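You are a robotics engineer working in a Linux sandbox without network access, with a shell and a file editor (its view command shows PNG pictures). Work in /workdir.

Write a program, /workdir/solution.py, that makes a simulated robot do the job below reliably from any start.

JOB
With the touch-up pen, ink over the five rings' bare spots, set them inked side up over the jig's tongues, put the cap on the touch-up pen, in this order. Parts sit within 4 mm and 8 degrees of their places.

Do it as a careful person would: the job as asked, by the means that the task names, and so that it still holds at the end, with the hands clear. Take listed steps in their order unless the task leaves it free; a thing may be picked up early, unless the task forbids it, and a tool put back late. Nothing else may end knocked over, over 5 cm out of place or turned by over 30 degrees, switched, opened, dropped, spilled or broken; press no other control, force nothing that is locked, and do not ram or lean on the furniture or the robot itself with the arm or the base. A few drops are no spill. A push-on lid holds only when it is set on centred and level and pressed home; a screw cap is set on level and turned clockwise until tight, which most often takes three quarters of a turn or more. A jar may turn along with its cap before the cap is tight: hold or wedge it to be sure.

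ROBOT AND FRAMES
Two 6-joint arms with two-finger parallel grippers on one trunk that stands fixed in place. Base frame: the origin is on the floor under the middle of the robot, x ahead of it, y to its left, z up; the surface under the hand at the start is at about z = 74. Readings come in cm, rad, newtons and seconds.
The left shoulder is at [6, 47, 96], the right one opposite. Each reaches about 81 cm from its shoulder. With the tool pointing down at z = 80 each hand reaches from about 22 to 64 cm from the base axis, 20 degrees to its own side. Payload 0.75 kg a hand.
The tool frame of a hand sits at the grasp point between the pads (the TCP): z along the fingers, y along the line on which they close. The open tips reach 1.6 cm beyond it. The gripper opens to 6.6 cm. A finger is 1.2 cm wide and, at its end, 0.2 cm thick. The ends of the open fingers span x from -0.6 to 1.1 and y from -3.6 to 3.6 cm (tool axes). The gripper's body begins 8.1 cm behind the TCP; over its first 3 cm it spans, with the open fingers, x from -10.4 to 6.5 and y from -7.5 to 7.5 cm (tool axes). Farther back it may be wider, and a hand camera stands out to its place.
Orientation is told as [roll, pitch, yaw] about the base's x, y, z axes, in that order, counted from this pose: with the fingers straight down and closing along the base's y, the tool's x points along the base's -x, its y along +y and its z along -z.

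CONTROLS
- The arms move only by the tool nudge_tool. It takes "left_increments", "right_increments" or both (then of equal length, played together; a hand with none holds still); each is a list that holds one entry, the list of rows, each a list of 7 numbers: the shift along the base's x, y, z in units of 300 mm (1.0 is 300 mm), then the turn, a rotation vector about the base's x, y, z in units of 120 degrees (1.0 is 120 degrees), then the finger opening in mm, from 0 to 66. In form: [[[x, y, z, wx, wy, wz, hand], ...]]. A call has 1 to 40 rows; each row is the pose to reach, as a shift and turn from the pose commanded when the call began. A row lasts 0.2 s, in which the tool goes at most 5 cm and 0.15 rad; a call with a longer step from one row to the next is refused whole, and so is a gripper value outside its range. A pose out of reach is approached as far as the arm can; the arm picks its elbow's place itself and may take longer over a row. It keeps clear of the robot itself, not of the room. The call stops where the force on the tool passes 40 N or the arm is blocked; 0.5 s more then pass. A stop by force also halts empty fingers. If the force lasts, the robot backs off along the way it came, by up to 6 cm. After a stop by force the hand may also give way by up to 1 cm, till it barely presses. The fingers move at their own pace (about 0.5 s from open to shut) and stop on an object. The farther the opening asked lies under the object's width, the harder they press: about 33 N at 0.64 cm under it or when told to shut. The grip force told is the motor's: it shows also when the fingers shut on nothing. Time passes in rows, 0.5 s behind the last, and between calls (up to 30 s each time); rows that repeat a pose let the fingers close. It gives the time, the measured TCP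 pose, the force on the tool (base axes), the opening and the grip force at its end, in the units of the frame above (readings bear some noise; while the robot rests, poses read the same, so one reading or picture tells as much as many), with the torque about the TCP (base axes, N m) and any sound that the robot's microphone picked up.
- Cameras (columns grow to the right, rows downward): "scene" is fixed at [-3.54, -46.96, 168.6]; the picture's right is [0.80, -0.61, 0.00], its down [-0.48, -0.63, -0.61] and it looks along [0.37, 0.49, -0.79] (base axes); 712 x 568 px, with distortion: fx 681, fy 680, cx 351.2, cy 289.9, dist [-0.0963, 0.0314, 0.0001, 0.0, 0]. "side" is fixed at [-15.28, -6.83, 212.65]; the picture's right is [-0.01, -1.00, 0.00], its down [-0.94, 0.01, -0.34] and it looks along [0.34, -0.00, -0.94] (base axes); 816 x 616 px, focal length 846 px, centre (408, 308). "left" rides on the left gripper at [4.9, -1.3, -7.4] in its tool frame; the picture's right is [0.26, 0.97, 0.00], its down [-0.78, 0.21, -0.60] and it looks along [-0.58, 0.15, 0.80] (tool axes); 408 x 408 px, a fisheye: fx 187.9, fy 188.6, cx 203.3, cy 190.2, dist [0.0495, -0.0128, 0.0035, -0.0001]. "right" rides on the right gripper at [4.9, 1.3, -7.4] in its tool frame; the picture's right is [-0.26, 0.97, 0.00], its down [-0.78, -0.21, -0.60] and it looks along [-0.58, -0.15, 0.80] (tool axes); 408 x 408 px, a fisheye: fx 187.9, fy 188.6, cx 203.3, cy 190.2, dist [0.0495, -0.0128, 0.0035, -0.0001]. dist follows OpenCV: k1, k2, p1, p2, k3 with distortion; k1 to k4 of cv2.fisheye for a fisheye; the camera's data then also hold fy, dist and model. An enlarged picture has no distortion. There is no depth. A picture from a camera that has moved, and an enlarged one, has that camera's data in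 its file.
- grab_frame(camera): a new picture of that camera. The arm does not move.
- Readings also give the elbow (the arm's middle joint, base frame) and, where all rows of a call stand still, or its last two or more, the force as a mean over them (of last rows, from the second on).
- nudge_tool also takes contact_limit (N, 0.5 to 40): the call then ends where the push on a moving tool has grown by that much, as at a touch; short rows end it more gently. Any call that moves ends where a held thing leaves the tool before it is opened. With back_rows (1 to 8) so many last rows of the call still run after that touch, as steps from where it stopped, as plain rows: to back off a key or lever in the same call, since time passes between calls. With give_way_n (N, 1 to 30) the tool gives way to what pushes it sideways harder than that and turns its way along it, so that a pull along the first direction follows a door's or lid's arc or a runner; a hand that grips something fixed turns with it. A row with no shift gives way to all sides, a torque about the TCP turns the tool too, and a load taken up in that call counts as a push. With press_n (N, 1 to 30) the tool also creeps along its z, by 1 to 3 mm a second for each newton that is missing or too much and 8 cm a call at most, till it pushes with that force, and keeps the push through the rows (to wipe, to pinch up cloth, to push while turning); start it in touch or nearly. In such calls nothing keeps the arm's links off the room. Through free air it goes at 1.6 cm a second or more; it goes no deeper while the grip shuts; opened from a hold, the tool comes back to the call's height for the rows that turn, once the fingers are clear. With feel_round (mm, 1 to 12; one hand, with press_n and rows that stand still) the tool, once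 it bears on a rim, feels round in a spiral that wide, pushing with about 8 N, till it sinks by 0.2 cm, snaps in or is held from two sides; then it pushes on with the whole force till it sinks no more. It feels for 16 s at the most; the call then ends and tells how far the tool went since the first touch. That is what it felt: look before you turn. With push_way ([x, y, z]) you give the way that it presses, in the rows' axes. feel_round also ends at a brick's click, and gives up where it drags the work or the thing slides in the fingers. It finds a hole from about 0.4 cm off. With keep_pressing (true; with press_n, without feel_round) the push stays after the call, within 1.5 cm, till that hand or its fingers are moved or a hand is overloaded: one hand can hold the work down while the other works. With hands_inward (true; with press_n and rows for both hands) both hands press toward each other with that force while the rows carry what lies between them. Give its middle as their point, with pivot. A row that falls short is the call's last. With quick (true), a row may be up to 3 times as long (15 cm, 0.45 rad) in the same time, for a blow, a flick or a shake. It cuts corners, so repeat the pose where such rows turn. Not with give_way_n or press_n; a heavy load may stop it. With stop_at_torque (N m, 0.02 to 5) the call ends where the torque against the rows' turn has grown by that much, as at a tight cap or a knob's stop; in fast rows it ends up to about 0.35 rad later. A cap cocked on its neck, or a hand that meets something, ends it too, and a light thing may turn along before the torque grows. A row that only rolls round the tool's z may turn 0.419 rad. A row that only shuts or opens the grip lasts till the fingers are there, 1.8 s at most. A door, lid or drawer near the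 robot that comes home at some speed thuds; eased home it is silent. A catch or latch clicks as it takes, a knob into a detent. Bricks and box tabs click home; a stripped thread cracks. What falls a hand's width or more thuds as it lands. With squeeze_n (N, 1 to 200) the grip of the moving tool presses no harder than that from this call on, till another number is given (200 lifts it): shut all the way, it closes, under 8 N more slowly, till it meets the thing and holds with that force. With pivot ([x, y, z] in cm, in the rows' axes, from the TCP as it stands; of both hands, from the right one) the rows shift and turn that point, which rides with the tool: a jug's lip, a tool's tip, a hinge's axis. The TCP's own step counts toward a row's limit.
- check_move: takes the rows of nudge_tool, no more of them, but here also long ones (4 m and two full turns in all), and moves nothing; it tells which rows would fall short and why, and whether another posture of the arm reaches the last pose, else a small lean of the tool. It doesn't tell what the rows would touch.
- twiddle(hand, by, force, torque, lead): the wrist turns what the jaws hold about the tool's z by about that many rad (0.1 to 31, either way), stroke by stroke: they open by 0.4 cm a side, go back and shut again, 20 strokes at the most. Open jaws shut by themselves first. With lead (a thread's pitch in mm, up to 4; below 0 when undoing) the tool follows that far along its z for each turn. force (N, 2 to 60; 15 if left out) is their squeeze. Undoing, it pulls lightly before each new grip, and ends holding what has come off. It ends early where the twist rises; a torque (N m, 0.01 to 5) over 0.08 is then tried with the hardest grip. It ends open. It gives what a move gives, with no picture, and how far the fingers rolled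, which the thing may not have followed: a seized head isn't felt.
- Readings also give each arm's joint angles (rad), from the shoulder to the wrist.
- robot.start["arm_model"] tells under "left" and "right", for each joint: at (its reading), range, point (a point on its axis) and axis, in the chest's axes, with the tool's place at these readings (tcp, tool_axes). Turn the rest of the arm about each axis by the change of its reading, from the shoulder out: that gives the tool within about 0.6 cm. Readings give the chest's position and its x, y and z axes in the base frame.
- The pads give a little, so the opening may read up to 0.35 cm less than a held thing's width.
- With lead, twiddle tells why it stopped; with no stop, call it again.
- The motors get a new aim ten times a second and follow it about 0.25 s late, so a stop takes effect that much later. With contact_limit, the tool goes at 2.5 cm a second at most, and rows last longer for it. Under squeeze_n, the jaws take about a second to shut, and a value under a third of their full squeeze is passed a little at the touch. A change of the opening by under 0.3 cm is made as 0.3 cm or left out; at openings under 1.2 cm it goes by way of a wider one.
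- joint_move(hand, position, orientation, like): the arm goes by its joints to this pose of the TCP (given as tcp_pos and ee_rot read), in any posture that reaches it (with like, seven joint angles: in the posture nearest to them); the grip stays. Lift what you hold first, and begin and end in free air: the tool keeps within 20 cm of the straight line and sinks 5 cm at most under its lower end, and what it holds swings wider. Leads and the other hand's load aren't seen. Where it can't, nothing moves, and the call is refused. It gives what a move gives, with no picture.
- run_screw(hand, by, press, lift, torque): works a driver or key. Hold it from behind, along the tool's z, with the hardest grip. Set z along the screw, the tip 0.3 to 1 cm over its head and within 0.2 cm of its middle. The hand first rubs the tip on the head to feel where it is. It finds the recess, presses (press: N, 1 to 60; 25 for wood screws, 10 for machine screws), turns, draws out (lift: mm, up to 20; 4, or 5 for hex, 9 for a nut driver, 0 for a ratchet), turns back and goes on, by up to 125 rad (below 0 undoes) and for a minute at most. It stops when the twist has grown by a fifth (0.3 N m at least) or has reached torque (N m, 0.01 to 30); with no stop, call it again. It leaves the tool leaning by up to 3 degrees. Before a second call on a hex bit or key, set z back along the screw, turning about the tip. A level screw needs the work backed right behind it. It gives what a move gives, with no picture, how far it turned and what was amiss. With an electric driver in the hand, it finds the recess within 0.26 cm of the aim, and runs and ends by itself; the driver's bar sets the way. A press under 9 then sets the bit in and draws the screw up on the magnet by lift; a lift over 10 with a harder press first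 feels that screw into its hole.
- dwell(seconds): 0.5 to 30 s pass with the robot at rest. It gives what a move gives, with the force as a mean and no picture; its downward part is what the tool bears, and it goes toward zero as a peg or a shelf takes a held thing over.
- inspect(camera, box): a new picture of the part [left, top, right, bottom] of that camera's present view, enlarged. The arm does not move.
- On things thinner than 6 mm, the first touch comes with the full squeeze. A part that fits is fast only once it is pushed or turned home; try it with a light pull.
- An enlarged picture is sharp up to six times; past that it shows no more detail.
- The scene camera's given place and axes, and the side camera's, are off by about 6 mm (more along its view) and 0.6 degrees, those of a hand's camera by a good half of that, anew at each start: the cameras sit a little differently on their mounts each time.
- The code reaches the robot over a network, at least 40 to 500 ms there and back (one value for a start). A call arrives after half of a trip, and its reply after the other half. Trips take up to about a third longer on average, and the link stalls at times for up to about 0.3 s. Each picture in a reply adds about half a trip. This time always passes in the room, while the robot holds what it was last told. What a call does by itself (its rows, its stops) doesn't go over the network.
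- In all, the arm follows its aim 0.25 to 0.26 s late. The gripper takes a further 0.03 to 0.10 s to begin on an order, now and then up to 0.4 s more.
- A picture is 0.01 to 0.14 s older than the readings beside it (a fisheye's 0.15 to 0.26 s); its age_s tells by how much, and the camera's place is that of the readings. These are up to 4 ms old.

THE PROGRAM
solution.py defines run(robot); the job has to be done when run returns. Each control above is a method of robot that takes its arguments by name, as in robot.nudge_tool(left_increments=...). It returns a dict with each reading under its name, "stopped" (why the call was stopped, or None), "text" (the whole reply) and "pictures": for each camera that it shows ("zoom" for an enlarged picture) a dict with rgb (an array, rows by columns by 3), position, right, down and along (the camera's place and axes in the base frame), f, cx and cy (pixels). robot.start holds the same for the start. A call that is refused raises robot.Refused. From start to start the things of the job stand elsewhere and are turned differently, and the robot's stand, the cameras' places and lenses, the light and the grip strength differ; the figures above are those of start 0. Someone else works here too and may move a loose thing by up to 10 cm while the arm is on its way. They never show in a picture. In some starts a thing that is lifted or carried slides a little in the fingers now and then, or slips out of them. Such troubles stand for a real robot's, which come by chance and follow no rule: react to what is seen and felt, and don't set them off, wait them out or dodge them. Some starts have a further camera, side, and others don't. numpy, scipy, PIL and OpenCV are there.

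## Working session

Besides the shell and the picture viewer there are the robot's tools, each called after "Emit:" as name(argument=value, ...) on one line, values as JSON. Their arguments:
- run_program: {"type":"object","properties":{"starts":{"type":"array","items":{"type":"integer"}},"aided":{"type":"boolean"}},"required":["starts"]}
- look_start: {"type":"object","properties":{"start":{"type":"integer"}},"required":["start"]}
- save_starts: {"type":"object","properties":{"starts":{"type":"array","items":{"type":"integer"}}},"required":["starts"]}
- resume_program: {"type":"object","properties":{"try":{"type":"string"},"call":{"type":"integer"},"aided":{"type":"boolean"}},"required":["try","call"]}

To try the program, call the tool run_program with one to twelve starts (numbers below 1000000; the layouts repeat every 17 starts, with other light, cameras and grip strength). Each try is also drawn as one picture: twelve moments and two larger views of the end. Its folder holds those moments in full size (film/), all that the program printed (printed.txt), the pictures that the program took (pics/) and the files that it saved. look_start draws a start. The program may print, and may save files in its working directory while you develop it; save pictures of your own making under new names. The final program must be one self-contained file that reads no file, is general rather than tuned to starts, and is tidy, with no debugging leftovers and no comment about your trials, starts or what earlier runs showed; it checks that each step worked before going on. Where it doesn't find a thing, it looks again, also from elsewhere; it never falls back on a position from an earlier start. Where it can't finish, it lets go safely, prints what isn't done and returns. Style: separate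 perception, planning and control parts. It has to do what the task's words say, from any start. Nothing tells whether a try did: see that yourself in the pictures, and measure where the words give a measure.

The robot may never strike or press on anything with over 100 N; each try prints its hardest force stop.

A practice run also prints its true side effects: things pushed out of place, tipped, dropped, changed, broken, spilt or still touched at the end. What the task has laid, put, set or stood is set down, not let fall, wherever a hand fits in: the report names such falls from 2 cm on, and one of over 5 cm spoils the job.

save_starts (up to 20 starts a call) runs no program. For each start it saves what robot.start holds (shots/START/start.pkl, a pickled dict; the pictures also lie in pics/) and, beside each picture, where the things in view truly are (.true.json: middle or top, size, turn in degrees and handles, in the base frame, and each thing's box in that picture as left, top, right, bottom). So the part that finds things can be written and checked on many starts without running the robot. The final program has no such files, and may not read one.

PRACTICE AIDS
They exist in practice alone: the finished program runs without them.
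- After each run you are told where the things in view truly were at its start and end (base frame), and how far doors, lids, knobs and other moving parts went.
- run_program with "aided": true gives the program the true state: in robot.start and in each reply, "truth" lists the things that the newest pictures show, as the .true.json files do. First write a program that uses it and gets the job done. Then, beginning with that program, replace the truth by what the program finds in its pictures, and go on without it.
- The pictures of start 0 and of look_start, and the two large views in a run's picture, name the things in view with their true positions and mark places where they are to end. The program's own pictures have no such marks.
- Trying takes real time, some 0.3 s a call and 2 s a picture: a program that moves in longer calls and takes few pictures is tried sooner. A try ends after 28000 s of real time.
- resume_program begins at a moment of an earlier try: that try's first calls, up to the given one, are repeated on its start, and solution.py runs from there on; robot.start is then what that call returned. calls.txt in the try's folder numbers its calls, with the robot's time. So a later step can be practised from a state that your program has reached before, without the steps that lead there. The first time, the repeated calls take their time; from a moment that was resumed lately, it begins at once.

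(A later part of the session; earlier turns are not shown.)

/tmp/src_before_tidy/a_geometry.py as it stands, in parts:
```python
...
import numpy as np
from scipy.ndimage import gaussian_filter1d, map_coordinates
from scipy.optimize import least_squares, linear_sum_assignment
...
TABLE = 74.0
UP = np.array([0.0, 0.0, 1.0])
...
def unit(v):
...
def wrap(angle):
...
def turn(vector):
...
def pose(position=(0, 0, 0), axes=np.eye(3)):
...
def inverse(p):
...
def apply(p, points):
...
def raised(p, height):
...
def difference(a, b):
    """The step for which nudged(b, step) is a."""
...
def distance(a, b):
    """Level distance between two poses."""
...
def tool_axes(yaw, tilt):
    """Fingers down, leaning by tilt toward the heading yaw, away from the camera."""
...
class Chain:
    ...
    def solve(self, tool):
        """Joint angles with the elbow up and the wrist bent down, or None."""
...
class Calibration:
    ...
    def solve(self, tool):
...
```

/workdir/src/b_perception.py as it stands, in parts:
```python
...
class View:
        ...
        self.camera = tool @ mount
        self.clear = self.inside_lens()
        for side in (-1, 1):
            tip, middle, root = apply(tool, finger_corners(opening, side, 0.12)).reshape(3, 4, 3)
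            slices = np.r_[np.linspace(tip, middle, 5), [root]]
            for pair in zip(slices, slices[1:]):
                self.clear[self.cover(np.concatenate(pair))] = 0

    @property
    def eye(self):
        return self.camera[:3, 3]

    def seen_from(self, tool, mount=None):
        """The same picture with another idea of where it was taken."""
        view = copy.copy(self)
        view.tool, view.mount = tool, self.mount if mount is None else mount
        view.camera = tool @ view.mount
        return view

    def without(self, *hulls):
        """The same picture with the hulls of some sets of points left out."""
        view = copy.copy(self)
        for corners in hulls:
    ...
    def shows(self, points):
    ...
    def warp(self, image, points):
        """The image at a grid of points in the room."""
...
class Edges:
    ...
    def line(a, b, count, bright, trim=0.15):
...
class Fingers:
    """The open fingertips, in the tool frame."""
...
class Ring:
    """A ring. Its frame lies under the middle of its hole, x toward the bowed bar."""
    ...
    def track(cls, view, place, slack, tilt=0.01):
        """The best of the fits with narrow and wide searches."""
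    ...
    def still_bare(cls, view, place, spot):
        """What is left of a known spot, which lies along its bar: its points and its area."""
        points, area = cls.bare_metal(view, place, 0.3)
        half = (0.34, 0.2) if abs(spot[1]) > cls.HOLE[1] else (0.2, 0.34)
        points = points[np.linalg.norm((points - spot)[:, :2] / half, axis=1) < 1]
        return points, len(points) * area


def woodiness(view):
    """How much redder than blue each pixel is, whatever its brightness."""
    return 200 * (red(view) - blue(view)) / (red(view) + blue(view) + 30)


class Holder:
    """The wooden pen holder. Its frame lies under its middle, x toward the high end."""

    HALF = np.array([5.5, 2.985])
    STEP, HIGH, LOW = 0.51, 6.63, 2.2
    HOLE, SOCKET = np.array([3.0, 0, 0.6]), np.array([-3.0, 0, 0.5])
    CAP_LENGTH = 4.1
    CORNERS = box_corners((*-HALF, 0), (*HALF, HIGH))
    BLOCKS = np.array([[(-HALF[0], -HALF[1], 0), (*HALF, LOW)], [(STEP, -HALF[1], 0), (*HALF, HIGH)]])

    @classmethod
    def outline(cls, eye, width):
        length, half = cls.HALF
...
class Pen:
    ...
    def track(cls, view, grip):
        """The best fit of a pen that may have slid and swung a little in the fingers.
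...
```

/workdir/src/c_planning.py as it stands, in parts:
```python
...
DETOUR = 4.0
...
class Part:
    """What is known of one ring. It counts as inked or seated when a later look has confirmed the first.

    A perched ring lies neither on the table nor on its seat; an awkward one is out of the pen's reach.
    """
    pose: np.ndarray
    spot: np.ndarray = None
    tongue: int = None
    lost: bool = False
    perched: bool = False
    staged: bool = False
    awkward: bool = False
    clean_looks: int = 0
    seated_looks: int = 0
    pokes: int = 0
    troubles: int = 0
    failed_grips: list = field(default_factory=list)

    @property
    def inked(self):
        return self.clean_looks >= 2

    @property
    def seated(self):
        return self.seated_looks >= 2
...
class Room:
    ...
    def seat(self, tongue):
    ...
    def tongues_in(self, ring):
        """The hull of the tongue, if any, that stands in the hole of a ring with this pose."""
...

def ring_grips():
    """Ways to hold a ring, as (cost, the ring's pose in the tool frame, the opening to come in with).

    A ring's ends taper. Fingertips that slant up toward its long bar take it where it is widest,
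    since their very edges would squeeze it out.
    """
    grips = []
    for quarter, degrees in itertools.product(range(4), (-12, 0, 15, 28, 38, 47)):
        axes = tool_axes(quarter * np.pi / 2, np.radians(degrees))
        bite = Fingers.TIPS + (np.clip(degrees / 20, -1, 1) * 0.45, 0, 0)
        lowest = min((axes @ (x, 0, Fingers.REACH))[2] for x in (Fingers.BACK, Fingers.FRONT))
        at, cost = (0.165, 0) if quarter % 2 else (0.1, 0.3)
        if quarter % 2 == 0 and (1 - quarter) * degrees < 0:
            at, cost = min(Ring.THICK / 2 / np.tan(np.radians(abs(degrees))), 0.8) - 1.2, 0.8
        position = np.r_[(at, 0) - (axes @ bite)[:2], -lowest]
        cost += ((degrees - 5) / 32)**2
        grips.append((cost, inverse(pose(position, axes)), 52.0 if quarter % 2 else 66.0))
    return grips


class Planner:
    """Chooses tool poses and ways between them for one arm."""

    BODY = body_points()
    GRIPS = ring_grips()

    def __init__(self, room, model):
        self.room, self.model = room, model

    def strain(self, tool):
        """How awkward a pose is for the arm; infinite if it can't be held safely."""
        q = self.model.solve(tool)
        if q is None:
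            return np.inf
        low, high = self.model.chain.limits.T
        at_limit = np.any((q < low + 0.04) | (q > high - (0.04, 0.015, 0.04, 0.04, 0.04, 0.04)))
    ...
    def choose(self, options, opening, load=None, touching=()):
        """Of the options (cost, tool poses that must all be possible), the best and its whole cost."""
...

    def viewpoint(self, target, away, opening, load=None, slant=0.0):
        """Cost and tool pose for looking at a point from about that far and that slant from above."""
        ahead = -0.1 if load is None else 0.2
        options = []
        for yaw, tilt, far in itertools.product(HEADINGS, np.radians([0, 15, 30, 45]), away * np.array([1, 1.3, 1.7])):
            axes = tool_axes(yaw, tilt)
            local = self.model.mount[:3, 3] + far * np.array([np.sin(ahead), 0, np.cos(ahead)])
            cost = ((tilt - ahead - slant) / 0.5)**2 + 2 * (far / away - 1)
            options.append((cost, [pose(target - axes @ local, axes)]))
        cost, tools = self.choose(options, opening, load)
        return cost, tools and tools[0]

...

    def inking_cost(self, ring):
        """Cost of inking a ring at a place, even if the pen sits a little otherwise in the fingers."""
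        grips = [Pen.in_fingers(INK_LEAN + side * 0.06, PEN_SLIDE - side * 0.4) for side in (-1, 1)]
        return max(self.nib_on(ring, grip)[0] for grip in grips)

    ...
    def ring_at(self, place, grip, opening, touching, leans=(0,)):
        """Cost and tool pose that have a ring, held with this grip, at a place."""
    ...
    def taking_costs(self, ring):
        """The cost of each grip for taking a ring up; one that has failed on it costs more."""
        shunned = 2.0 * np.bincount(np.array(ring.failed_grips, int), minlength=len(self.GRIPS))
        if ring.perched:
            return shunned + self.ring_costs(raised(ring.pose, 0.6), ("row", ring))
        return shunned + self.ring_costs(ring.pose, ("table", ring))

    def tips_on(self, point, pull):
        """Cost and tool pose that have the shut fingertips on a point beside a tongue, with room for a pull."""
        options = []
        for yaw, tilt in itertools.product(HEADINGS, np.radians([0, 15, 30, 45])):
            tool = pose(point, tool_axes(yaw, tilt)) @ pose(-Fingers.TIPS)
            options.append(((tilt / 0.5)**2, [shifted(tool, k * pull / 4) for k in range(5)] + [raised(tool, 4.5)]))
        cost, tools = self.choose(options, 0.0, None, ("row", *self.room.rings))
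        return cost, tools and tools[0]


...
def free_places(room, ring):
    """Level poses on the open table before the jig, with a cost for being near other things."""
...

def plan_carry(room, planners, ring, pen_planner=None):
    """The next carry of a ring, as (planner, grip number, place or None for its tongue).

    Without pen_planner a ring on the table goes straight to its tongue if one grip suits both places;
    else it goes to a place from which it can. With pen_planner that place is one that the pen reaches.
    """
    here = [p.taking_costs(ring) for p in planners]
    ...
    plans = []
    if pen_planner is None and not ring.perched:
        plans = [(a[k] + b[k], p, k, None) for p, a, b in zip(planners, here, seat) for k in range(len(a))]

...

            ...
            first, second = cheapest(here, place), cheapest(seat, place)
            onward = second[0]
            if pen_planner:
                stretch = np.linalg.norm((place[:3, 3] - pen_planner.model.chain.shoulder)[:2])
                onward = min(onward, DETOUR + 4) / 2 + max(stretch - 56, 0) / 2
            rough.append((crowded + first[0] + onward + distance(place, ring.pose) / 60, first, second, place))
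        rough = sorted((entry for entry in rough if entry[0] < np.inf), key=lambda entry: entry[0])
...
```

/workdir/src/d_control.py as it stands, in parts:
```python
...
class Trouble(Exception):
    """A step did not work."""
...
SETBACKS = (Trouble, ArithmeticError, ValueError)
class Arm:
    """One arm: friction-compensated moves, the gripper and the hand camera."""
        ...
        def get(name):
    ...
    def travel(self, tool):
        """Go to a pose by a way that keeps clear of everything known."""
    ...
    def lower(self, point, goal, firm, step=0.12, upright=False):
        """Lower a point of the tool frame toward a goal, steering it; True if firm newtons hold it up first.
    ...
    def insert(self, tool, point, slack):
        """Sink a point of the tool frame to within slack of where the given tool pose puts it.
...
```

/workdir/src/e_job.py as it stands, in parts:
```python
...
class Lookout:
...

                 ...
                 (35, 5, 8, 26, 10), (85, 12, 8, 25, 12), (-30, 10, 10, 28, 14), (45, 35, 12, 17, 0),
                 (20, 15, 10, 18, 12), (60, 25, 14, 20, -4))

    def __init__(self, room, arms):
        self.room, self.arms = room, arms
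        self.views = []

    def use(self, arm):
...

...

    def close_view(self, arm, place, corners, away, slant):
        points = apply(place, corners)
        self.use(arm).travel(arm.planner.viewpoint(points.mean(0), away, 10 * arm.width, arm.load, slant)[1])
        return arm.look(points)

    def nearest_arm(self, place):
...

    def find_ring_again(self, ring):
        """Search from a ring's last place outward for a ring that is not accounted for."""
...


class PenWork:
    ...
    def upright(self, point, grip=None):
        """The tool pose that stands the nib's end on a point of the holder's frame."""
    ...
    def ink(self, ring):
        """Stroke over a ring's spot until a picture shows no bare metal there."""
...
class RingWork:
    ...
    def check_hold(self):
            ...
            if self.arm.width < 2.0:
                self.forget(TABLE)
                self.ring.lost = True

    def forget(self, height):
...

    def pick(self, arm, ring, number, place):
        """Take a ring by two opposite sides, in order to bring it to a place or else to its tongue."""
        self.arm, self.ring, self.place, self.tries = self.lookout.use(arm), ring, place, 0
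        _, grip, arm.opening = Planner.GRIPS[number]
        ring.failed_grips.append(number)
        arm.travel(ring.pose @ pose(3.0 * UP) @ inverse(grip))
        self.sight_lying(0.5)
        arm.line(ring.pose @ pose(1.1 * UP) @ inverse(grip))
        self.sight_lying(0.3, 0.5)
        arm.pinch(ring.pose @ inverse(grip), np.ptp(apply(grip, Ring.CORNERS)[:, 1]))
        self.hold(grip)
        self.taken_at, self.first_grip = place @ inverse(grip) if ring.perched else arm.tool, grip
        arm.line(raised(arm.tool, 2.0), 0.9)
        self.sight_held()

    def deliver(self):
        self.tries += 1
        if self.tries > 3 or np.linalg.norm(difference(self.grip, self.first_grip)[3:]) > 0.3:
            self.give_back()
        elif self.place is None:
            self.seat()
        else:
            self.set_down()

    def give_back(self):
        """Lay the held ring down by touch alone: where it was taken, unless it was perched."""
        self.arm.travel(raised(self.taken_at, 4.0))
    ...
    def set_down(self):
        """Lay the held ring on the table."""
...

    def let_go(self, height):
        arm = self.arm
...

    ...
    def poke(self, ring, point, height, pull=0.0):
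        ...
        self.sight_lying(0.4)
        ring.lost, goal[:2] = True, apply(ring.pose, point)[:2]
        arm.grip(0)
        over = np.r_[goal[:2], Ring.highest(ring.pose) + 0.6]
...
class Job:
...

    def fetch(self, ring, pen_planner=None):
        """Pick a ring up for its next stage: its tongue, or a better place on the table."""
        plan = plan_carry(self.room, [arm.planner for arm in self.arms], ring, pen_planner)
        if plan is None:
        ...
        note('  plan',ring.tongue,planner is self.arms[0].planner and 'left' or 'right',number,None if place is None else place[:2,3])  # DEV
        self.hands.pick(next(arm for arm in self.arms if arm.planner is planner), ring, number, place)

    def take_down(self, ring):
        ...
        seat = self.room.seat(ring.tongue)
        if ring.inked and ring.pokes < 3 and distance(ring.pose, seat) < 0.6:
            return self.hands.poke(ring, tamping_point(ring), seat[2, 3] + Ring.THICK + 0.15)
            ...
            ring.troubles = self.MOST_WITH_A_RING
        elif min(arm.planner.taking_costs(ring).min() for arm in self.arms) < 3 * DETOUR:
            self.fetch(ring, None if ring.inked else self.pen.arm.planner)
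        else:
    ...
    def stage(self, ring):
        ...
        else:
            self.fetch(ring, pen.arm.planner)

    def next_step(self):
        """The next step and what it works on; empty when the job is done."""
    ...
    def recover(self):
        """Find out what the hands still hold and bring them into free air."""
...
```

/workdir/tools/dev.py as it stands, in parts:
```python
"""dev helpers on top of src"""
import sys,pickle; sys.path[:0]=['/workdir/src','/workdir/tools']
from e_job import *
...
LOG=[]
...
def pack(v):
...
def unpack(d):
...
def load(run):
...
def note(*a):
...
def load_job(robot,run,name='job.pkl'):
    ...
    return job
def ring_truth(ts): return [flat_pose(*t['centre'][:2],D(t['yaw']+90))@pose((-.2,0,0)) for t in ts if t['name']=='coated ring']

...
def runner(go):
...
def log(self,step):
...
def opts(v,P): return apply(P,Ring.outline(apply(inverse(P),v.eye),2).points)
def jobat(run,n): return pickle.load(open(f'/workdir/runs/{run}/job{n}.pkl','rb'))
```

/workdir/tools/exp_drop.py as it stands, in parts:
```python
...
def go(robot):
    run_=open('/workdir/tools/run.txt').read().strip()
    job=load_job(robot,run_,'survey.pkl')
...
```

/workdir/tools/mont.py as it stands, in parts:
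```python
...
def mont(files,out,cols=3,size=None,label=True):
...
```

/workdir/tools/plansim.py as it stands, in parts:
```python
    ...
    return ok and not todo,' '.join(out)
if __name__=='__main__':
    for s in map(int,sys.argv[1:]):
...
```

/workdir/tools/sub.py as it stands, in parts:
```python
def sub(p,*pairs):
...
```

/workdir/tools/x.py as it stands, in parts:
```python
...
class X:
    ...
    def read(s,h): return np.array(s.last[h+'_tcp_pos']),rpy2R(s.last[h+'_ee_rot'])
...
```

View /tmp/m.png

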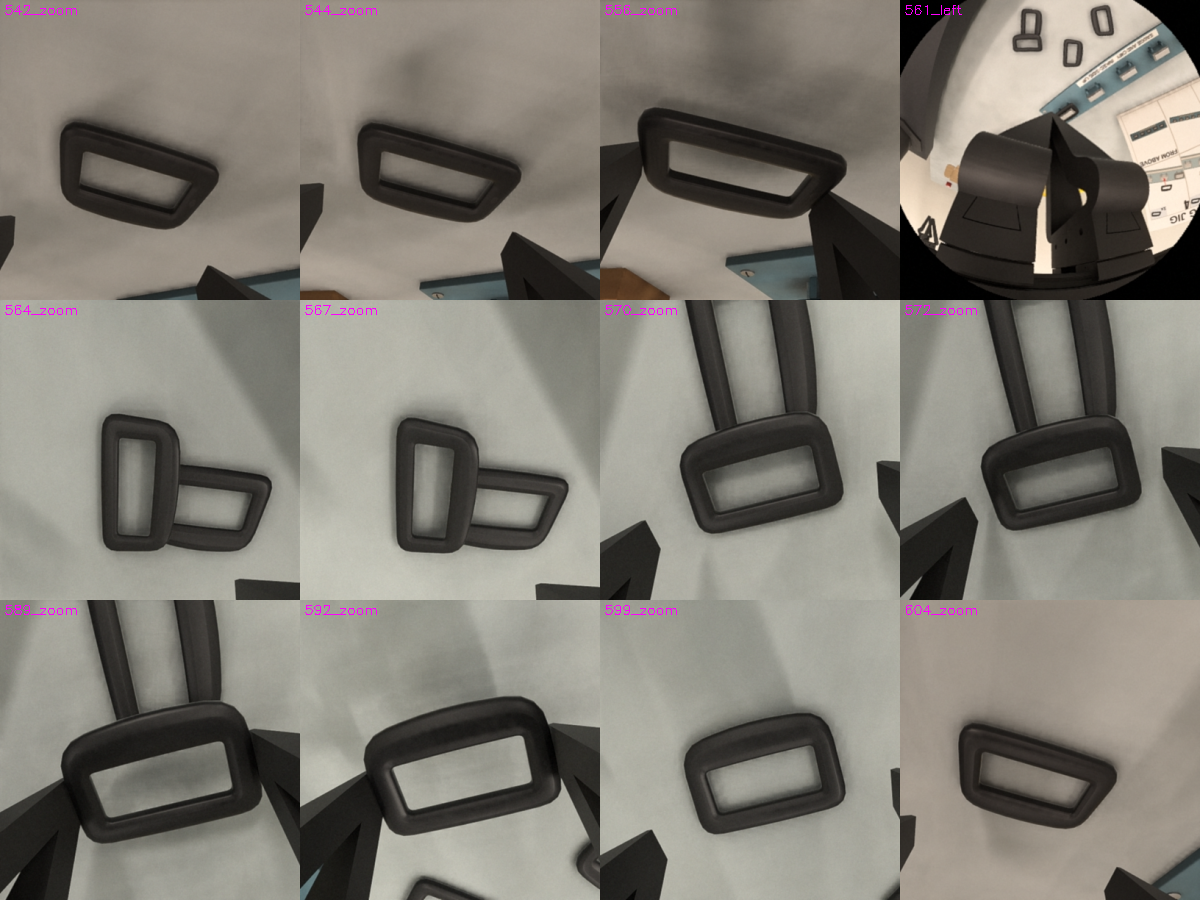

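```bash
cd /workdir; cat > /tmp/ink1.py <<'E'
import sys,glob,re; sys.path.insert(0,'tools')
from dev import *
def collect(run):
    d=load(run); L=d['log']; out=[]
    steps=[l.split() for l in open(f'runs/{run}/notes.txt') if l.startswith('STEP fetch')]
    for s in steps:
        k=int(s[s.index('look')+1]); n=int(s[-1]); job=jobat(run,n)
        ring=[r for r in job.room.rings if r.tongue==int(s[2])][0]
        for e in L[k:k+3]:
            v=e['view']
            if 'lying' in e['tag']: f=Ring.track(v,ring.pose,.5); P=f.pose
            elif 'held' in e['tag']:
                f=Ring.track(v,raised(P,2.0),.5,.05)
            else: continue
            if f.score>.8: out.append((run,ring.tongue,e['tag'][-10:],v,f.pose,ring.spot))
    return out
if __name__=='__main__':
    ims=[]
    for run in sys.argv[1:]:
        for _,t,tag,v,P,spot in collect(run)[:15]:
            g=np.stack(np.meshgrid(np.linspace(-.6,.6,80),np.linspace(.6,-.6,80),[0]),-1)[:,:,0]
            if abs(spot[1])<1.9: g=g[...,[1,0,2]]
            im=v.warp(cv2.GaussianBlur(v.grey,(0,0),.8),apply(P,g+spot))
            im=im-np.median(im,axis=1,keepdims=True)
            im=np.clip(128+im*25,0,255).astype(np.uint8); im=np.dstack([im]*3).copy()
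            cv2.putText(im,'%d %s'%(t,tag[-4:]),(2,10),0,.35,(255,0,255),1); ims.append(im)
    mont(ims,'/tmp/m.png',15); print(v.rgb.shape)
E
python /tmp/ink1.py 056_start3 056_start4 056_start8 056_start10 057_start11 057_start12 057_start13 057_start14 057_start15 057_start16
```

```text
(408, 408, 3)
```

View /tmp/m.png

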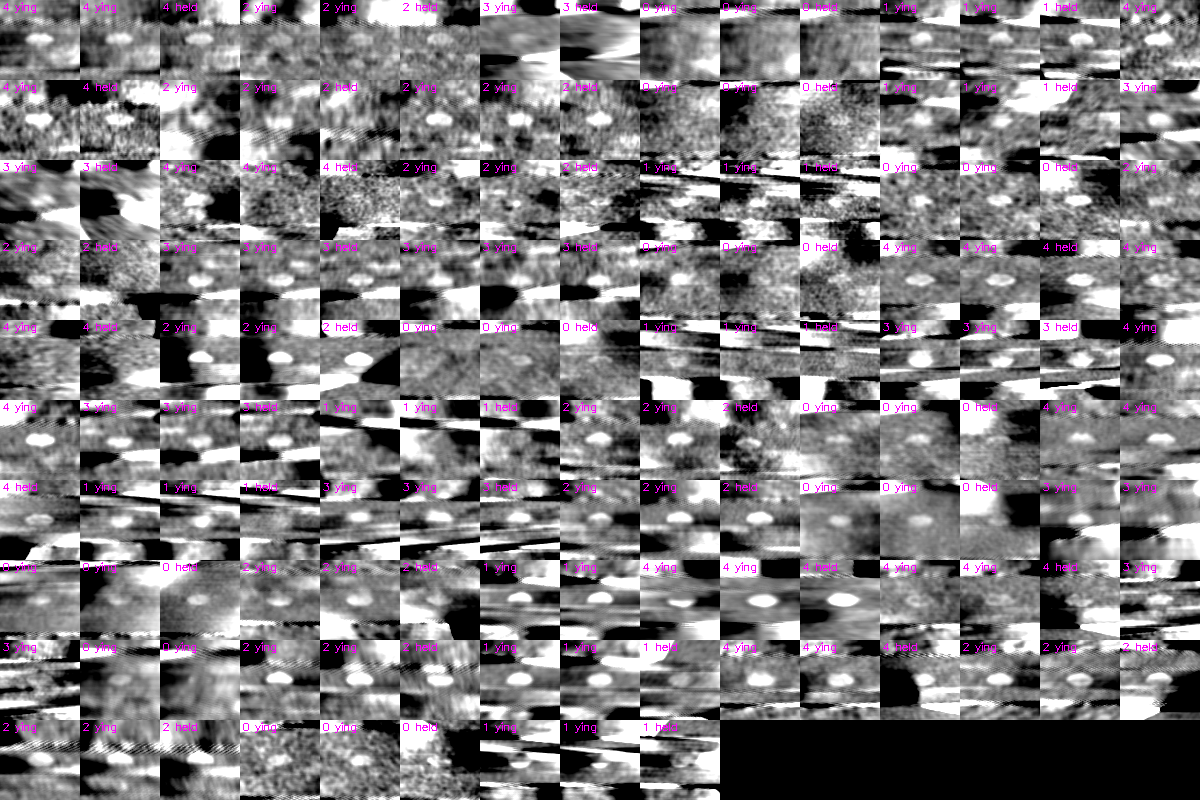

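```bash
cd /workdir; cat > /tmp/ink2.py <<'E'
import sys,glob,re,os; sys.path[:0]=['tools','/tmp']
from dev import *
from ink1 import collect
runs='056_start3 056_start4 056_start8 056_start10 057_start11 057_start12 057_start13 057_start14 057_start15 057_start16 059_start17'.split()
if not os.path.exists('/tmp/ink.pkl'):
    pickle.dump([(r,t,tag,pack(v),P,s) for run in runs for r,t,tag,v,P,s in collect(run)],open('/tmp/ink.pkl','wb'))
DATA=[(r,t,tag,unpack(v),P,s) for r,t,tag,v,P,s in pickle.load(open('/tmp/ink.pkl','rb'))]
from scipy.ndimage import gaussian_filter
def trace(view,place,spot,a=.23,b=.115,hp=10,lp=1.2,W=(22,9),S=(4,4)):
    step=.02
    u,v=np.meshgrid(np.arange(-45,46)*step,np.arange(-W[1]-S[1],W[1]+S[1]+1)*step)
    x,y=(u,v) if abs(spot[1])>Ring.HOLE[1] else (v,u)
    grid=apply(place,spot+np.stack([x,y,0*x],-1))
    px=view.focal[0]/np.linalg.norm(view.eye-place[:3,3])*step
    g=view.warp(cv2.GaussianBlur(np.log(view.grey+10),(0,0),max(.4*px,.3)),grid)
    def f(im):
        im=gaussian_filter(im,lp); return (im-gaussian_filter1d(im,hp,axis=1)).astype(np.float32)
    g,t=f(g),f(((u/a)**2+(v/b)**2<1)*1.)
    t=t[S[1]:-S[1],45-W[0]:46+W[0]]; g=g[:,45-W[0]-S[0]:46+W[0]+S[0]]
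    m=cv2.matchTemplate(g*100,t,cv2.TM_CCOEFF_NORMED)
    return m.flat[np.abs(m).argmax()],m.max()
if __name__=='__main__':
  mean=[np.mean([d[5] for d in DATA if d[1]==k],0) for k in range(5)]; print(np.array(mean)); print(np.array([np.std([d[5] for d in DATA if d[1]==k],0) for k in range(5)]))
  for kw in (dict(),dict(hp=5),dict(hp=3),dict(hp=5,lp=2),dict(hp=5,lp=.8),dict(hp=5,W=(18,7)),dict(hp=5,a=.2,b=.1),dict(hp=5,a=.25,b=.125)):
    pos=np.array([trace(v,P,s,**kw) for _,t,_,v,P,s in DATA]); neg=np.array([trace(v,P,mean[k],**kw) for _,t,_,v,P,s in DATA for k in range(5) if k!=t])
    th=np.percentile(neg[:,1],99.5)
    print(kw,'pos',np.percentile(pos[:,1],[10,25,50,75]),'neg',np.percentile(neg[:,1],[50,90,99,100]),'hit %.2f'%(pos[:,1]>th).mean(),'dark',(pos[:,0]<-th).sum(),'absneg %.2f'%np.abs(neg[:,0]).max())
E
python /tmp/ink2.py
```

```text
[[ 1.36 -0.5   0.51]
 [-0.09  2.25  0.51]
 [-1.19 -0.9   0.51]
 [ 0.11 -2.25  0.51]
 [-1.19  0.7   0.51]]
[[0. 0. 0.]
 [0. 0. 0.]
 [0. 0. 0.]
 [0. 0. 0.]
 [0. 0. 0.]]
{} pos [0.47 0.59 0.7  0.78] neg [0.18 0.38 0.57 0.65] hit 0.70 dark 0 absneg 0.67
{'hp': 5} pos [0.33 0.41 0.52 0.63] neg [0.19 0.33 0.46 0.5 ] hit 0.59 dark 0 absneg 0.57
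{'hp': 3} pos [0.24 0.31 0.4  0.5 ] neg [0.2  0.31 0.4  0.47] hit 0.48 dark 0 absneg 0.55
{'hp': 5, 'lp': 2} pos [0.43 0.53 0.66 0.74] neg [0.22 0.4  0.58 0.68] hit 0.62 dark 0 absneg 0.68
{'hp': 5, 'lp': 0.8} pos [0.28 0.34 0.43 0.54] neg [0.17 0.28 0.39 0.44] hit 0.60 dark 0 absneg 0.50
{'hp': 5, 'W': (18, 7)} pos [0.39 0.48 0.58 0.67] neg [0.24 0.42 0.57 0.63] hit 0.52 dark 0 absneg 0.65
{'hp': 5, 'a': 0.2, 'b': 0.1} pos [0.4  0.49 0.61 0.72] neg [0.19 0.33 0.43 0.51] hit 0.81 dark 1 absneg 0.51
{'hp': 5, 'a': 0.25, 'b': 0.125} pos [0.28 0.37 0.42 0.49] neg [0.19 0.33 0.48 0.51] hit 0.32 dark 0 absneg 0.53
```

```bash
cd /workdir; cat > /tmp/ink3.py <<'E'
import sys; sys.path[:0]=['tools','/tmp']
from ink2 import *
for k in range(5):
    D_=[d for d in DATA if d[1]==k]
    r=[(np.median([trace(v,P,s,a=a,b=b,hp=8)[1] for _,t,_,v,P,s in D_]),a,b) for a in (.16,.18,.2,.22,.24) for b in (.07,.085,.1,.115)]
    print(k,len(D_),np.round(sorted(r)[::-1][:3],3).tolist())
mean=[np.mean([d[5] for d in DATA if d[1]==k],0) for k in range(5)]
for kw in (dict(hp=8),dict(hp=12),dict(hp=8,W=(28,10)),dict(hp=12,W=(28,10)),dict(hp=8,W=(22,11)),dict(hp=8,S=(3,3)),dict(hp=8,S=(2,3)),dict(hp=8,lp=.8),dict(hp=8,lp=1.8)):
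    kw.update(a=.2,b=.095)
    pos=np.array([trace(v,P,s,**kw) for _,t,_,v,P,s in DATA]); neg=np.array([trace(v,P,mean[k],**kw) for _,t,_,v,P,s in DATA for k in range(5) if k!=t])
    th=np.percentile(neg[:,1],99.5)
    print(kw,'pos',np.percentile(pos[:,1],[10,25,50,75]),'neg',np.percentile(neg[:,1],[50,90,99,100]),'hit %.2f'%(pos[:,1]>th).mean(),'dark',(pos[:,0]<-th).sum(),'absneg %.2f'%np.abs(neg[:,0]).max())
E
python /tmp/ink3.py
```

```text
0 32 [[0.713, 0.2, 0.085], [0.699, 0.18, 0.1], [0.697, 0.2, 0.07]]
1 41 [[0.744, 0.18, 0.115], [0.743, 0.2, 0.085], [0.741, 0.18, 0.085]]
2 39 [[0.76, 0.2, 0.085], [0.756, 0.22, 0.085], [0.753, 0.18, 0.1]]
3 42 [[0.737, 0.2, 0.1], [0.73, 0.2, 0.085], [0.73, 0.22, 0.085]]
4 32 [[0.781, 0.22, 0.085], [0.78, 0.2, 0.1], [0.777, 0.22, 0.1]]
{'hp': 8, 'a': 0.2, 'b': 0.095} pos [0.49 0.62 0.74 0.83] neg [0.19 0.35 0.55 0.64] hit 0.81 dark 0 absneg 0.64
{'hp': 12, 'a': 0.2, 'b': 0.095} pos [0.52 0.65 0.78 0.86] neg [0.19 0.39 0.58 0.69] hit 0.82 dark 0 absneg 0.70
{'hp': 8, 'W': (28, 10), 'a': 0.2, 'b': 0.095} pos [0.41 0.53 0.67 0.77] neg [0.15 0.29 0.47 0.54] hit 0.80 dark 0 absneg 0.57
{'hp': 12, 'W': (28, 10), 'a': 0.2, 'b': 0.095} pos [0.43 0.58 0.71 0.81] neg [0.14 0.32 0.49 0.59] hit 0.80 dark 0 absneg 0.65
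{'hp': 8, 'W': (22, 11), 'a': 0.2, 'b': 0.095} pos [0.44 0.56 0.69 0.8 ] neg [0.16 0.32 0.49 0.6 ] hit 0.80 dark 0 absneg 0.62
{'hp': 8, 'S': (3, 3), 'a': 0.2, 'b': 0.095} pos [0.49 0.61 0.74 0.83] neg [0.15 0.33 0.52 0.62] hit 0.83 dark 0 absneg 0.63
{'hp': 8, 'S': (2, 3), 'a': 0.2, 'b': 0.095} pos [0.48 0.61 0.74 0.83] neg [0.12 0.31 0.5  0.62] hit 0.85 dark 0 absneg 0.63
{'hp': 8, 'lp': 0.8, 'a': 0.2, 'b': 0.095} pos [0.43 0.55 0.68 0.77] neg [0.16 0.31 0.47 0.53] hit 0.80 dark 0 absneg 0.57
{'hp': 8, 'lp': 1.8, 'a': 0.2, 'b': 0.095} pos [0.56 0.68 0.81 0.88] neg [0.22 0.43 0.63 0.76] hit 0.81 dark 0 absneg 0.76
```

```bash
cd /workdir; cat > /tmp/e2.py <<'E'
import sys; sys.path.insert(0,'/workdir/tools')
from sub import sub
sub('src/a_geometry.py',('from scipy.ndimage import gaussian_filter1d,','from scipy.ndimage import gaussian_filter, gaussian_filter1d,'))
sub('src/b_perception.py',
('''        return points, len(points) * area

''','''        return points, len(points) * area

    @classmethod
    def spot_trace(cls, view, place, spot):
        """How well a ring's top matches a lighter ellipse at its spot, up to 1.

        Dry ink is only a shade lighter than the coating, so all that runs along the bar is filtered out.
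        """
        def detail(image):
            image = gaussian_filter(image.astype(np.float32), 1.2)
            return image - gaussian_filter1d(image, 8, axis=1)

        step = 0.02
        along, across = np.meshgrid(np.arange(-45, 46) * step, np.arange(-12, 13) * step)
        x, y = (along, across) if abs(spot[1]) > cls.HOLE[1] else (across, along)
        top = view.warp(cv2.GaussianBlur(view.grey, (0, 0), 0.6), apply(place, spot + np.stack([x, y, 0 * x], -1)))
        ellipse = np.hypot(along / 0.2, across / 0.095) < 1
        return cv2.matchTemplate(detail(top)[:, 20:-20], detail(ellipse)[3:-3, 23:-23], cv2.TM_CCOEFF_NORMED).max()

'''))
sub('src/c_planning.py',
('''    A perched ring lies neither on the table nor on its seat; an awkward one is out of the pen's reach.
''','''    A perched ring lies neither on the table nor on its seat; an awkward one is out of the pen's reach.
    One that has tumbled may lie with either face up.
'''),
('''    awkward: bool = False
''','''    awkward: bool = False
    tumbled: bool = False
    upside_down: bool = False
'''),
('''    pokes: int = 0
''','''    pokes: int = 0
    turns: int = 0
'''),
('''def ring_grips():''','''def ring_grip(quarter, degrees, at):
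    """A ring's pose in the tool frame when fingers, slanted toward a quarter, bite at a point of it."""
    axes = tool_axes(quarter * np.pi / 2, np.radians(degrees))
    bite = Fingers.TIPS + (np.clip(degrees / 20, -1, 1) * 0.45, 0, 0)
    lowest = min((axes @ (x, 0, Fingers.REACH))[2] for x in (Fingers.BACK, Fingers.FRONT))
    return inverse(pose(np.r_[at - (axes @ bite)[:2], -lowest], axes))


def standing(place, grip, lean):
    """The pose of a held ring that stands on the end away from the hand, about to tip over onto a place."""
    away = unit(grip[2, :3] * (1, 1, 0))
    foot = pose(-Ring.CORNERS[-1, 1] * away)
    tipped = pose(axes=turn((np.pi / 2 + lean) * np.cross(UP, away)))
    return place @ foot @ tipped @ foot @ pose(-Ring.THICK / 2 * UP)


def ring_grips():'''),
('''        axes = tool_axes(quarter * np.pi / 2, np.radians(degrees))
        bite = Fingers.TIPS + (np.clip(degrees / 20, -1, 1) * 0.45, 0, 0)
        lowest = min((axes @ (x, 0, Fingers.REACH))[2] for x in (Fingers.BACK, Fingers.FRONT))
        at, cost =''','''        at, cost ='''),
('''        position = np.r_[(at, 0) - (axes @ bite)[:2], -lowest]
        cost += ((degrees - 5) / 32)**2
        grips.append((cost, inverse(pose(position, axes)), 52.0 if quarter % 2 else 66.0))''',
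'''        cost += ((degrees - 5) / 32)**2
        grips.append((cost, ring_grip(quarter, degrees, (at, 0)), 52.0 if quarter % 2 else 66.0))'''),
('''    GRIPS = ring_grips()
''','''    GRIPS = ring_grips()
    # Steep grips near an end, from which a ring can be swung past upright.
    TURNING_GRIPS = ((ring_grip(1, 50, (0.14, -1.2)), 52.0), (ring_grip(3, 50, (0.14, 1.2)), 52.0))
'''),
('''load=None, slant=0.0):
        """Cost and tool pose for looking at a point from about that far and that slant from above."""''',
'''load=None, slant=0.0, facing=None):
        """Cost and tool pose for looking at a point from about that far, that slant from above and that heading."""'''),
('''+ 2 * (far / away - 1)
''','''+ 2 * (far / away - 1)
            cost += 0 if facing is None else (wrap(yaw - facing) / 0.7)**2
'''),
('''    def inking_cost(self, ring):
        """Cost of inking a ring at a place, even if the pen sits a little otherwise in the fingers."""
''','''    def inking_cost(self, ring, roughly=False):
        """Cost of inking a ring at a place, even if the pen sits a little otherwise in the fingers."""
        if roughly:
            return max(np.linalg.norm((ring[:3, 3] - self.model.chain.shoulder)[:2]) - 56, 0) / 2
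'''),
('''    def tips_on(self''','''    def turning_costs(self, place, ring, roughly=False):
        """The cost of each turning grip on a ring at a place."""
        return [self.strain(place @ inverse(grip)) if roughly else self.ring_at(place, grip, opening, ("table", ring))[0]
                for grip, opening in self.TURNING_GRIPS]

    def toppling(self, ring, grip):
        """Cost and pose of a ring, held with this grip, from which it tips over onto the open table."""
        options = []
        for (cost, place), degrees in itertools.product(free_places(self.room, ring), (12, 7)):
            tool = standing(place, grip, np.radians(degrees)) @ inverse(grip)
            options.append((cost + (12 - degrees) + distance(place, ring.pose) / 60, [tool, raised(tool, 3.5)]))
        cost, tools = self.choose(options, 48.0, None, ("table", ring))
        return cost, tools and tools[0] @ grip

    def tips_on(self'''),
('''def plan_carry(room, planners, ring, pen_planner=None):
    """The next carry of a ring, as (planner, grip number, place or None for its tongue).

    Without pen_planner a ring on the table goes straight to its tongue if one grip suits both places;
    else it goes to a place from which it can. With pen_planner that place is one that the pen reaches.
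    """''','''def plan_turn(planners, ring):
    """How to turn a ring over where it lies, as (planner, grip, opening, the pose to stand it in), or None."""
    plans = [(np.inf, None)]
    for planner in planners:
        for taking, (grip, opening) in zip(planner.turning_costs(ring.pose, ring), planner.TURNING_GRIPS):
            if taking < 2 * DETOUR:
                cost, place = planner.toppling(ring, grip)
                plans.append((taking + cost, (planner, grip, opening, place)))
    return min(plans, key=lambda plan: plan[0])[1]


def plan_carry(room, planners, ring, purpose=None):
    """The next carry of a ring, as (planner, grip number, place or None for its tongue).

    Without a purpose a ring on the table goes straight to its tongue if one grip suits both places;
    else it goes to a place from which it can. purpose(place, roughly) is the cost of other work there.
    """'''),
('''    if pen_planner is None and not ring.perched:''','''    if purpose is None and not ring.perched:'''),
('''            onward = second[0]
            if pen_planner:
                stretch = np.linalg.norm((place[:3, 3] - pen_planner.model.chain.shoulder)[:2])
                onward = min(onward, DETOUR + 4) / 2 + max(stretch - 56, 0) / 2
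''','''            onward = min(second[0], DETOUR + 4) / 2 + purpose(place, True) if purpose else second[0]
'''),
('''            if pen_planner:
                cost += 3 * pen_planner.inking_cost(place)''','''            if purpose:
                cost += 3 * purpose(place, False)'''),
)
sub('src/e_job.py',
('''(20, 15, 10, 18, 12), (60, 25, 14, 20, -4))
''','''(20, 15, 10, 18, 12), (60, 25, 14, 20, -4))
    # Slant and heading of the looks at a ring's face; dry ink shows only in some light.
    FACE_VIEWS = ((0.1, None), (0.5, 0.0), (0.5, 1.4), (0.5, -1.4), (0.4, 3.0), (0.8, None))
'''),
('''    def close_view(self, arm, place, corners, away, slant):
        points = apply(place, corners)
        self.use(arm).travel(arm.planner.viewpoint(points.mean(0), away, 10 * arm.width, arm.load, slant)[1])''',
'''    def close_view(self, arm, place, corners, away, slant, facing=None):
        points = apply(place, corners)
        self.use(arm).travel(arm.planner.viewpoint(points.mean(0), away, 10 * arm.width, arm.load, slant, facing)[1])'''),
('''    def find_ring_again(self, ring):''','''    def check_face(self, ring):
        """Look from several sides for a tumbled ring's spot, inked or bare; one that shows none is upside down.

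        The more often it has been turned over, the fainter a trace will do.
        """
        arm, traces, faintest = self.nearest_arm(ring.pose), [0], 0.5 - 0.07 * max(ring.turns - 1, 0)
        arm.opening = Arm.OPEN
        for slant, facing in self.FACE_VIEWS:
            view = self.close_view(arm, ring.pose, 1.25 * Ring.CORNERS, 13, slant, facing)
            fit = Ring.track(view.without(*self.room.tongues_in(ring.pose)), ring.pose, 0.4)
            if fit.score > 0.7 and view.shows(apply(fit.pose, [ring.spot])).all():
                traces.append(Ring.spot_trace(view, fit.pose, ring.spot))
                note('  face %.2f %.2f'%(fit.score,traces[-1]),np.array([Ring.spot_trace(view, fit.pose, np.r_[s,Ring.THICK]) for s in Ring.SPOTS]),np.round(view.eye-fit.pose[:3,3]))  # DEV
            ring.upside_down = np.mean(sorted(traces)[-2:]) < faintest
            if not ring.upside_down and not getattr(self,'all_faces',0):  # DEV
                break  # DEV
            continue  # DEV
            if not ring.upside_down:
                break
        if len(traces) < 3:
            ring.lost = True
            raise Trouble("a ring is not where it was")
        ring.tumbled = False
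        if ring.upside_down and ring.seated_looks:
            ring.seated_looks, ring.perched = 0, True

    def find_ring_again(self, ring):'''),
('''                self.forget(TABLE)
                self.ring.lost = True
''','''                self.forget(TABLE)
                self.ring.lost = self.ring.tumbled = True
'''),
('''    def pick(self, arm, ring, number, place):
        """Take a ring by two opposite sides, in order to bring it to a place or else to its tongue."""
        self.arm, self.ring, self.place, self.tries = self.lookout.use(arm), ring, place, 0
        _, grip, arm.opening = Planner.GRIPS[number]
        ring.failed_grips.append(number)
''','''    def pick(self, ring, planner, grip, opening, place):
        """Take a ring by two opposite sides, in order to bring it to a place or else to its tongue."""
        arm = self.lookout.use(next(arm for arm in self.lookout.arms if arm.planner is planner))
        self.arm, self.ring, self.place, self.tries, arm.opening = arm, ring, place, 0, opening
'''),
('''            self.seat()
        else:
            self.set_down()
''','''            self.seat()
        elif self.place[2, 2] < 0:
            self.topple()
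        else:
            self.set_down()
'''),
('''    def let_go(self, height):''','''    def topple(self):
        """Stand the held ring on its end, leaning past upright, and let it tip over."""
        arm, ring, place = self.arm, self.ring, self.place
        arm.travel(raised(place @ inverse(self.first_grip), 2.5))
        arm.line(raised(place @ inverse(self.first_grip), 0.9))
        arm.lower(self.grip[:3, 3], place[:3, 3] - 0.8 * UP, 2.0, 0.15)
        note('  stands',np.round(difference(arm.tool@self.grip,place)*[10,10,10,57,57,57],1),'lean %.1f'%np.degrees(np.arcsin(-(arm.tool@self.grip)[2,2])),arm.force)  # DEV
        ring.lost, ring.tumbled, ring.turns = True, True, ring.turns + 1
        self.let_go(TABLE)

    def let_go(self, height):'''),
('''        ring.lost, goal[:2] = True, apply(ring.pose, point)[:2]
''','''        ring.lost, ring.tumbled, goal[:2] = True, ring.tumbled or pull > 0, apply(ring.pose, point)[:2]
'''),
('''    def fetch(self, ring, pen_planner=None):
        """Pick a ring up for its next stage: its tongue, or a better place on the table."""
        plan = plan_carry(self.room, [arm.planner for arm in self.arms], ring, pen_planner)''',
'''    @property
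    def planners(self):
        return [arm.planner for arm in self.arms]

    def fetch(self, ring, purpose=None):
        """Pick a ring up for its next stage: its tongue, or a better place on the table."""
        plan = plan_carry(self.room, self.planners, ring, purpose)'''),
('''        self.hands.pick(next(arm for arm in self.arms if arm.planner is planner), ring, number, place)
''','''        ring.failed_grips.append(number)
        self.hands.pick(ring, planner, *Planner.GRIPS[number][1:], place)

    def turn_over(self, ring):
        """Turn a ring that lies upside down, or first carry it to where there is room for that."""
        def turning_cost(place, roughly):
            return min(min(planner.turning_costs(place, ring, roughly)) for planner in self.planners)

        plan = plan_turn(self.planners, ring)
        note('  turn',plan and (plan[0] is self.arms[0].planner and 'left' or 'right',plan[3][:3,3],plan[3][:3,2]))  # DEV
        if plan is None:
            self.fetch(ring, turning_cost)
        else:
            self.hands.pick(ring, *plan)
'''),
('''        if ring.inked and ring.pokes < 3 and distance''','''        if ring.inked and not ring.upside_down and ring.pokes < 3 and distance'''),
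('''min(arm.planner.taking_costs(ring).min() for arm in self.arms)''','''min(planner.taking_costs(ring).min() for planner in self.planners)'''),
('''None if ring.inked else self.pen.arm.planner)''','''None if ring.inked else self.pen.arm.planner.inking_cost)'''),
('''self.fetch(ring, pen.arm.planner)''','''self.fetch(ring, pen.arm.planner.inking_cost)'''),
('''            if ring.perched:
                return (self.take_down, ring) if pen.grip is None else (pen.put_back,)
''','''            if ring.perched or ring.tumbled or ring.upside_down:
                work = self.take_down if ring.perched else self.lookout.check_face if ring.tumbled else self.turn_over
                return (work, ring) if pen.grip is None else (pen.put_back,)
'''),
)
E
python /tmp/e2.py && python /tmp/smoke.py; grep -m1 'STEP fetch' runs/057_start12/notes.txt runs/056_start3/notes.txt runs/057_start14/notes.txt  runs/056_start8/notes.txt runs/056_start4/notes.txt; cat > /tmp/t1.py <<'E'
import sys,glob,re,time; sys.path.insert(0,'tools')
from dev import *
import os
for run in sys.argv[1:]:
    n=int([l for l in open(f'runs/{run}/notes.txt') if l.startswith('STEP fetch')][0].split()[-1])
    job=jobat(run,n)
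    for ring in job.room.rings:
        t=time.time(); plan=plan_turn(job.planners,ring)
        if plan: print(run,ring.tongue,ring.pose[:2,3],job.planners.index(plan[0]),plan[3][:3,3],plan[3][:3,2],plan[0].model.solve(plan[3]@inverse(plan[1])),'%.1f'%(time.time()-t))
        else:
            c=plan_carry(job.room,job.planners,ring,lambda place,r:min(min(p.turning_costs(place,ring,r)) for p in job.planners))
            ring0=ring.pose; ring.pose=c[2]; p2=plan_turn(job.planners,ring); ring.pose=ring0
            print(run,ring.tongue,'carry',c[1],c[2][:2,3],p2 is not None,'%.1f'%(time.time()-t))
E
python /tmp/t1.py 057_start12 056_start3 056_start8
```

```text
ok
runs/057_start12/notes.txt:STEP fetch 4 t 450.9 look 84 call 356
runs/056_start3/notes.txt:STEP fetch 4 t 533.4 look 92 call 439
runs/057_start14/notes.txt:STEP fetch 3 t 580.5 look 95 call 449
runs/056_start8/notes.txt:STEP fetch 3 t 479.4 look 93 call 412
runs/056_start4/notes.txt:STEP fetch 4 t 622.0 look 101 call 526
057_start12 4 carry 3 [29.47 13.87] True 0.9
057_start12 3 carry 19 [29.49 10.87] True 1.1
057_start12 1 carry 13 [29.47 13.87] True 1.1
057_start12 2 carry 7 [35.85 -4.1 ] True 0.7
057_start12 0 carry 1 [38.88 16.92] True 1.2
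056_start3 4 [ 38.09 -10.44] 1 [ 36.69 -13.5   76.71] [-0.71  0.7  -0.12] [ 1.15  0.82  1.47 -0.73  1.35 -0.81] 0.7
056_start3 2 carry 7 [43.91 27.42] True 1.3
056_start3 3 carry 7 [40.77 27.39] True 1.2
056_start3 0 carry 2 [50.24 21.47] True 0.9
056_start3 1 carry 7 [50.24 21.47] True 0.9
056_start8 3 carry 13 [ 32.79 -29.24] True 0.5
056_start8 4 carry 13 [ 32.79 -29.24] True 0.6
056_start8 2 [26.91 13.79] 0 [31.22 21.45 76.71] [-0.03 -0.99 -0.12] [-1.04  0.84  1.45  0.5   1.6   0.42] 0.4
056_start8 1 carry 19 [34.37 21.74] True 1.1
056_start8 0 carry 20 [30.4  -5.15] True 0.6
```

```bash
cd /workdir; cp tools/exp.py tools/exp_whole.py; cat > tools/exp.py <<'E'
from dev import *
def tilt(job,ring):
    ts=[e for e in LOG if e['truth']][-1]['truth']
    t=min([t for t in ts if t['name']=='coated ring'],key=lambda t:np.linalg.norm(t['centre'][:2]-ring.pose[:2,3]))
    return t.get('tilt'),np.round(t['centre'],1)
def mend(job,ring):
    for _ in range(24):
        try:
            if job.hands.grip is None and not any(r.lost or r.perched or r.tumbled or r.upside_down for r in job.room.rings): return True
            step=job.next_step(); job.log(step); step[0](*step[1:])
            if step[0].__name__=='check_face': note('FACE down',ring.upside_down,'truth',tilt(job,ring))
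        except SETBACKS as e:
            note('TROUBLE',repr(e),[f.name for f in traceback.extract_tb(e.__traceback__)][1:]); job.recover()
def go(robot):
    run_,n,count=open('/workdir/tools/run.txt').read().split()
    job=load_job(robot,run_,f'job{n}.pkl')
    job.lookout.all_faces=1
    for ring in job.room.rings[:int(count)]:
        ring.upside_down=True; ring.turns=-1
        note('MENDED',mend(job,ring))
run=runner(go)
E
echo 057_start12 356 5 > tools/run.txt
```

```text
(no output)
```

Emit:
resume_program(try="057_start12", call=356, aided=true)

```text
start 12: the program ran to its end; ended at 1507 s after 680 calls; force stops 0; side effects: none; picture: runs/060_start12/film.png
truly, at the start (base frame, cm): touch-up pen middle [32.3, -20.3, 81.7], turned -63.0 degrees; drying jig middle [48.4, 14.0, 75.5], turned -90.0 degrees; coated ring middle [34.5, 24.2, 74.2], turned -153.0 degrees; coated ring middle [38.9, 5.2, 74.2], turned 80.0 degrees; coated ring middle [25.0, 19.1, 74.2], turned 94.0 degrees; coated ring middle [31.2, 2.7, 74.2], turned -28.0 degrees; coated ring middle [56.7, -11.4, 74.2], turned -53.0 degrees; pen holder middle [30.9, -17.3, 77.3], turned -63.0 degrees; pen cap middle [29.6, -14.7, 76.5], turned -63.0 degrees; drying leaflet middle [71.0, 22.3, 87.3], turned -78.0 degrees
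truly, at the end (base frame, cm): touch-up pen middle [32.6, -20.1, 81.7], turned -37.0 degrees; drying jig middle [48.4, 14.0, 75.5], turned -90.0 degrees; coated ring middle [30.2, 10.8, 74.2], turned 84.0 degrees; coated ring middle [39.9, -31.3, 74.2], turned -138.0 degrees; coated ring middle [36.0, -0.8, 74.2], turned 129.0 degrees; coated ring middle [39.4, 29.1, 74.2], turned 86.0 degrees; coated ring middle [33.9, 20.0, 74.2], turned -83.0 degrees; pen cap middle [29.6, -14.7, 76.5], turned -63.0 degrees; pen holder middle [30.9, -17.3, 77.3], turned -63.0 degrees; ring bundle middle [44.7, -54.0, 76.1], turned -75.0 degrees; tray left inner wall middle [42.6, -66.7, 74.1], turned to 0.0 degrees (shut 90.0, open 0.0); tray left front ear middle [33.5, -72.2, 74.1], turned to 0.0 degrees (shut 90.0, open 0.0); tray left wall top middle [42.6, -69.5, 74.1], turned to 0.0 degrees (shut 90.0, open 0.0); tray left outer wall middle [42.6, -72.3, 74.1], turned to 0.0 degrees (shut 90.0, open 0.0); drying leaflet middle [71.0, 22.3, 87.3], turned -78.0 degrees; tray left back ear middle [51.7, -72.2, 74.1], turned to 0.0 degrees (shut 90.0, open 0.0)
truly, parts that move: tray left inner wall turns from 90 (shut) to 0 (open) degrees: 0 at the start, 0 to 0 on the way, 0 at the end; tray left front ear turns from 90 (shut) to 0 (open) degrees: 0 at the start, 0 to 0 on the way, 0 at the end; tray left wall top turns from 90 (shut) to 0 (open) degrees: 0 at the start, 0 to 0 on the way, 0 at the end; tray left outer wall turns from 90 (shut) to 0 (open) degrees: 0 at the start, 0 to 0 on the way, 0 at the end; tray left back ear turns from 90 (shut) to 0 (open) degrees: 0 at the start, 0 to 0 on the way, 0 at the end; tray front wall turns from 90 (shut) to 0 (open)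 degrees: 0 at the start, 0 to 0 on the way, 0 at the end
```

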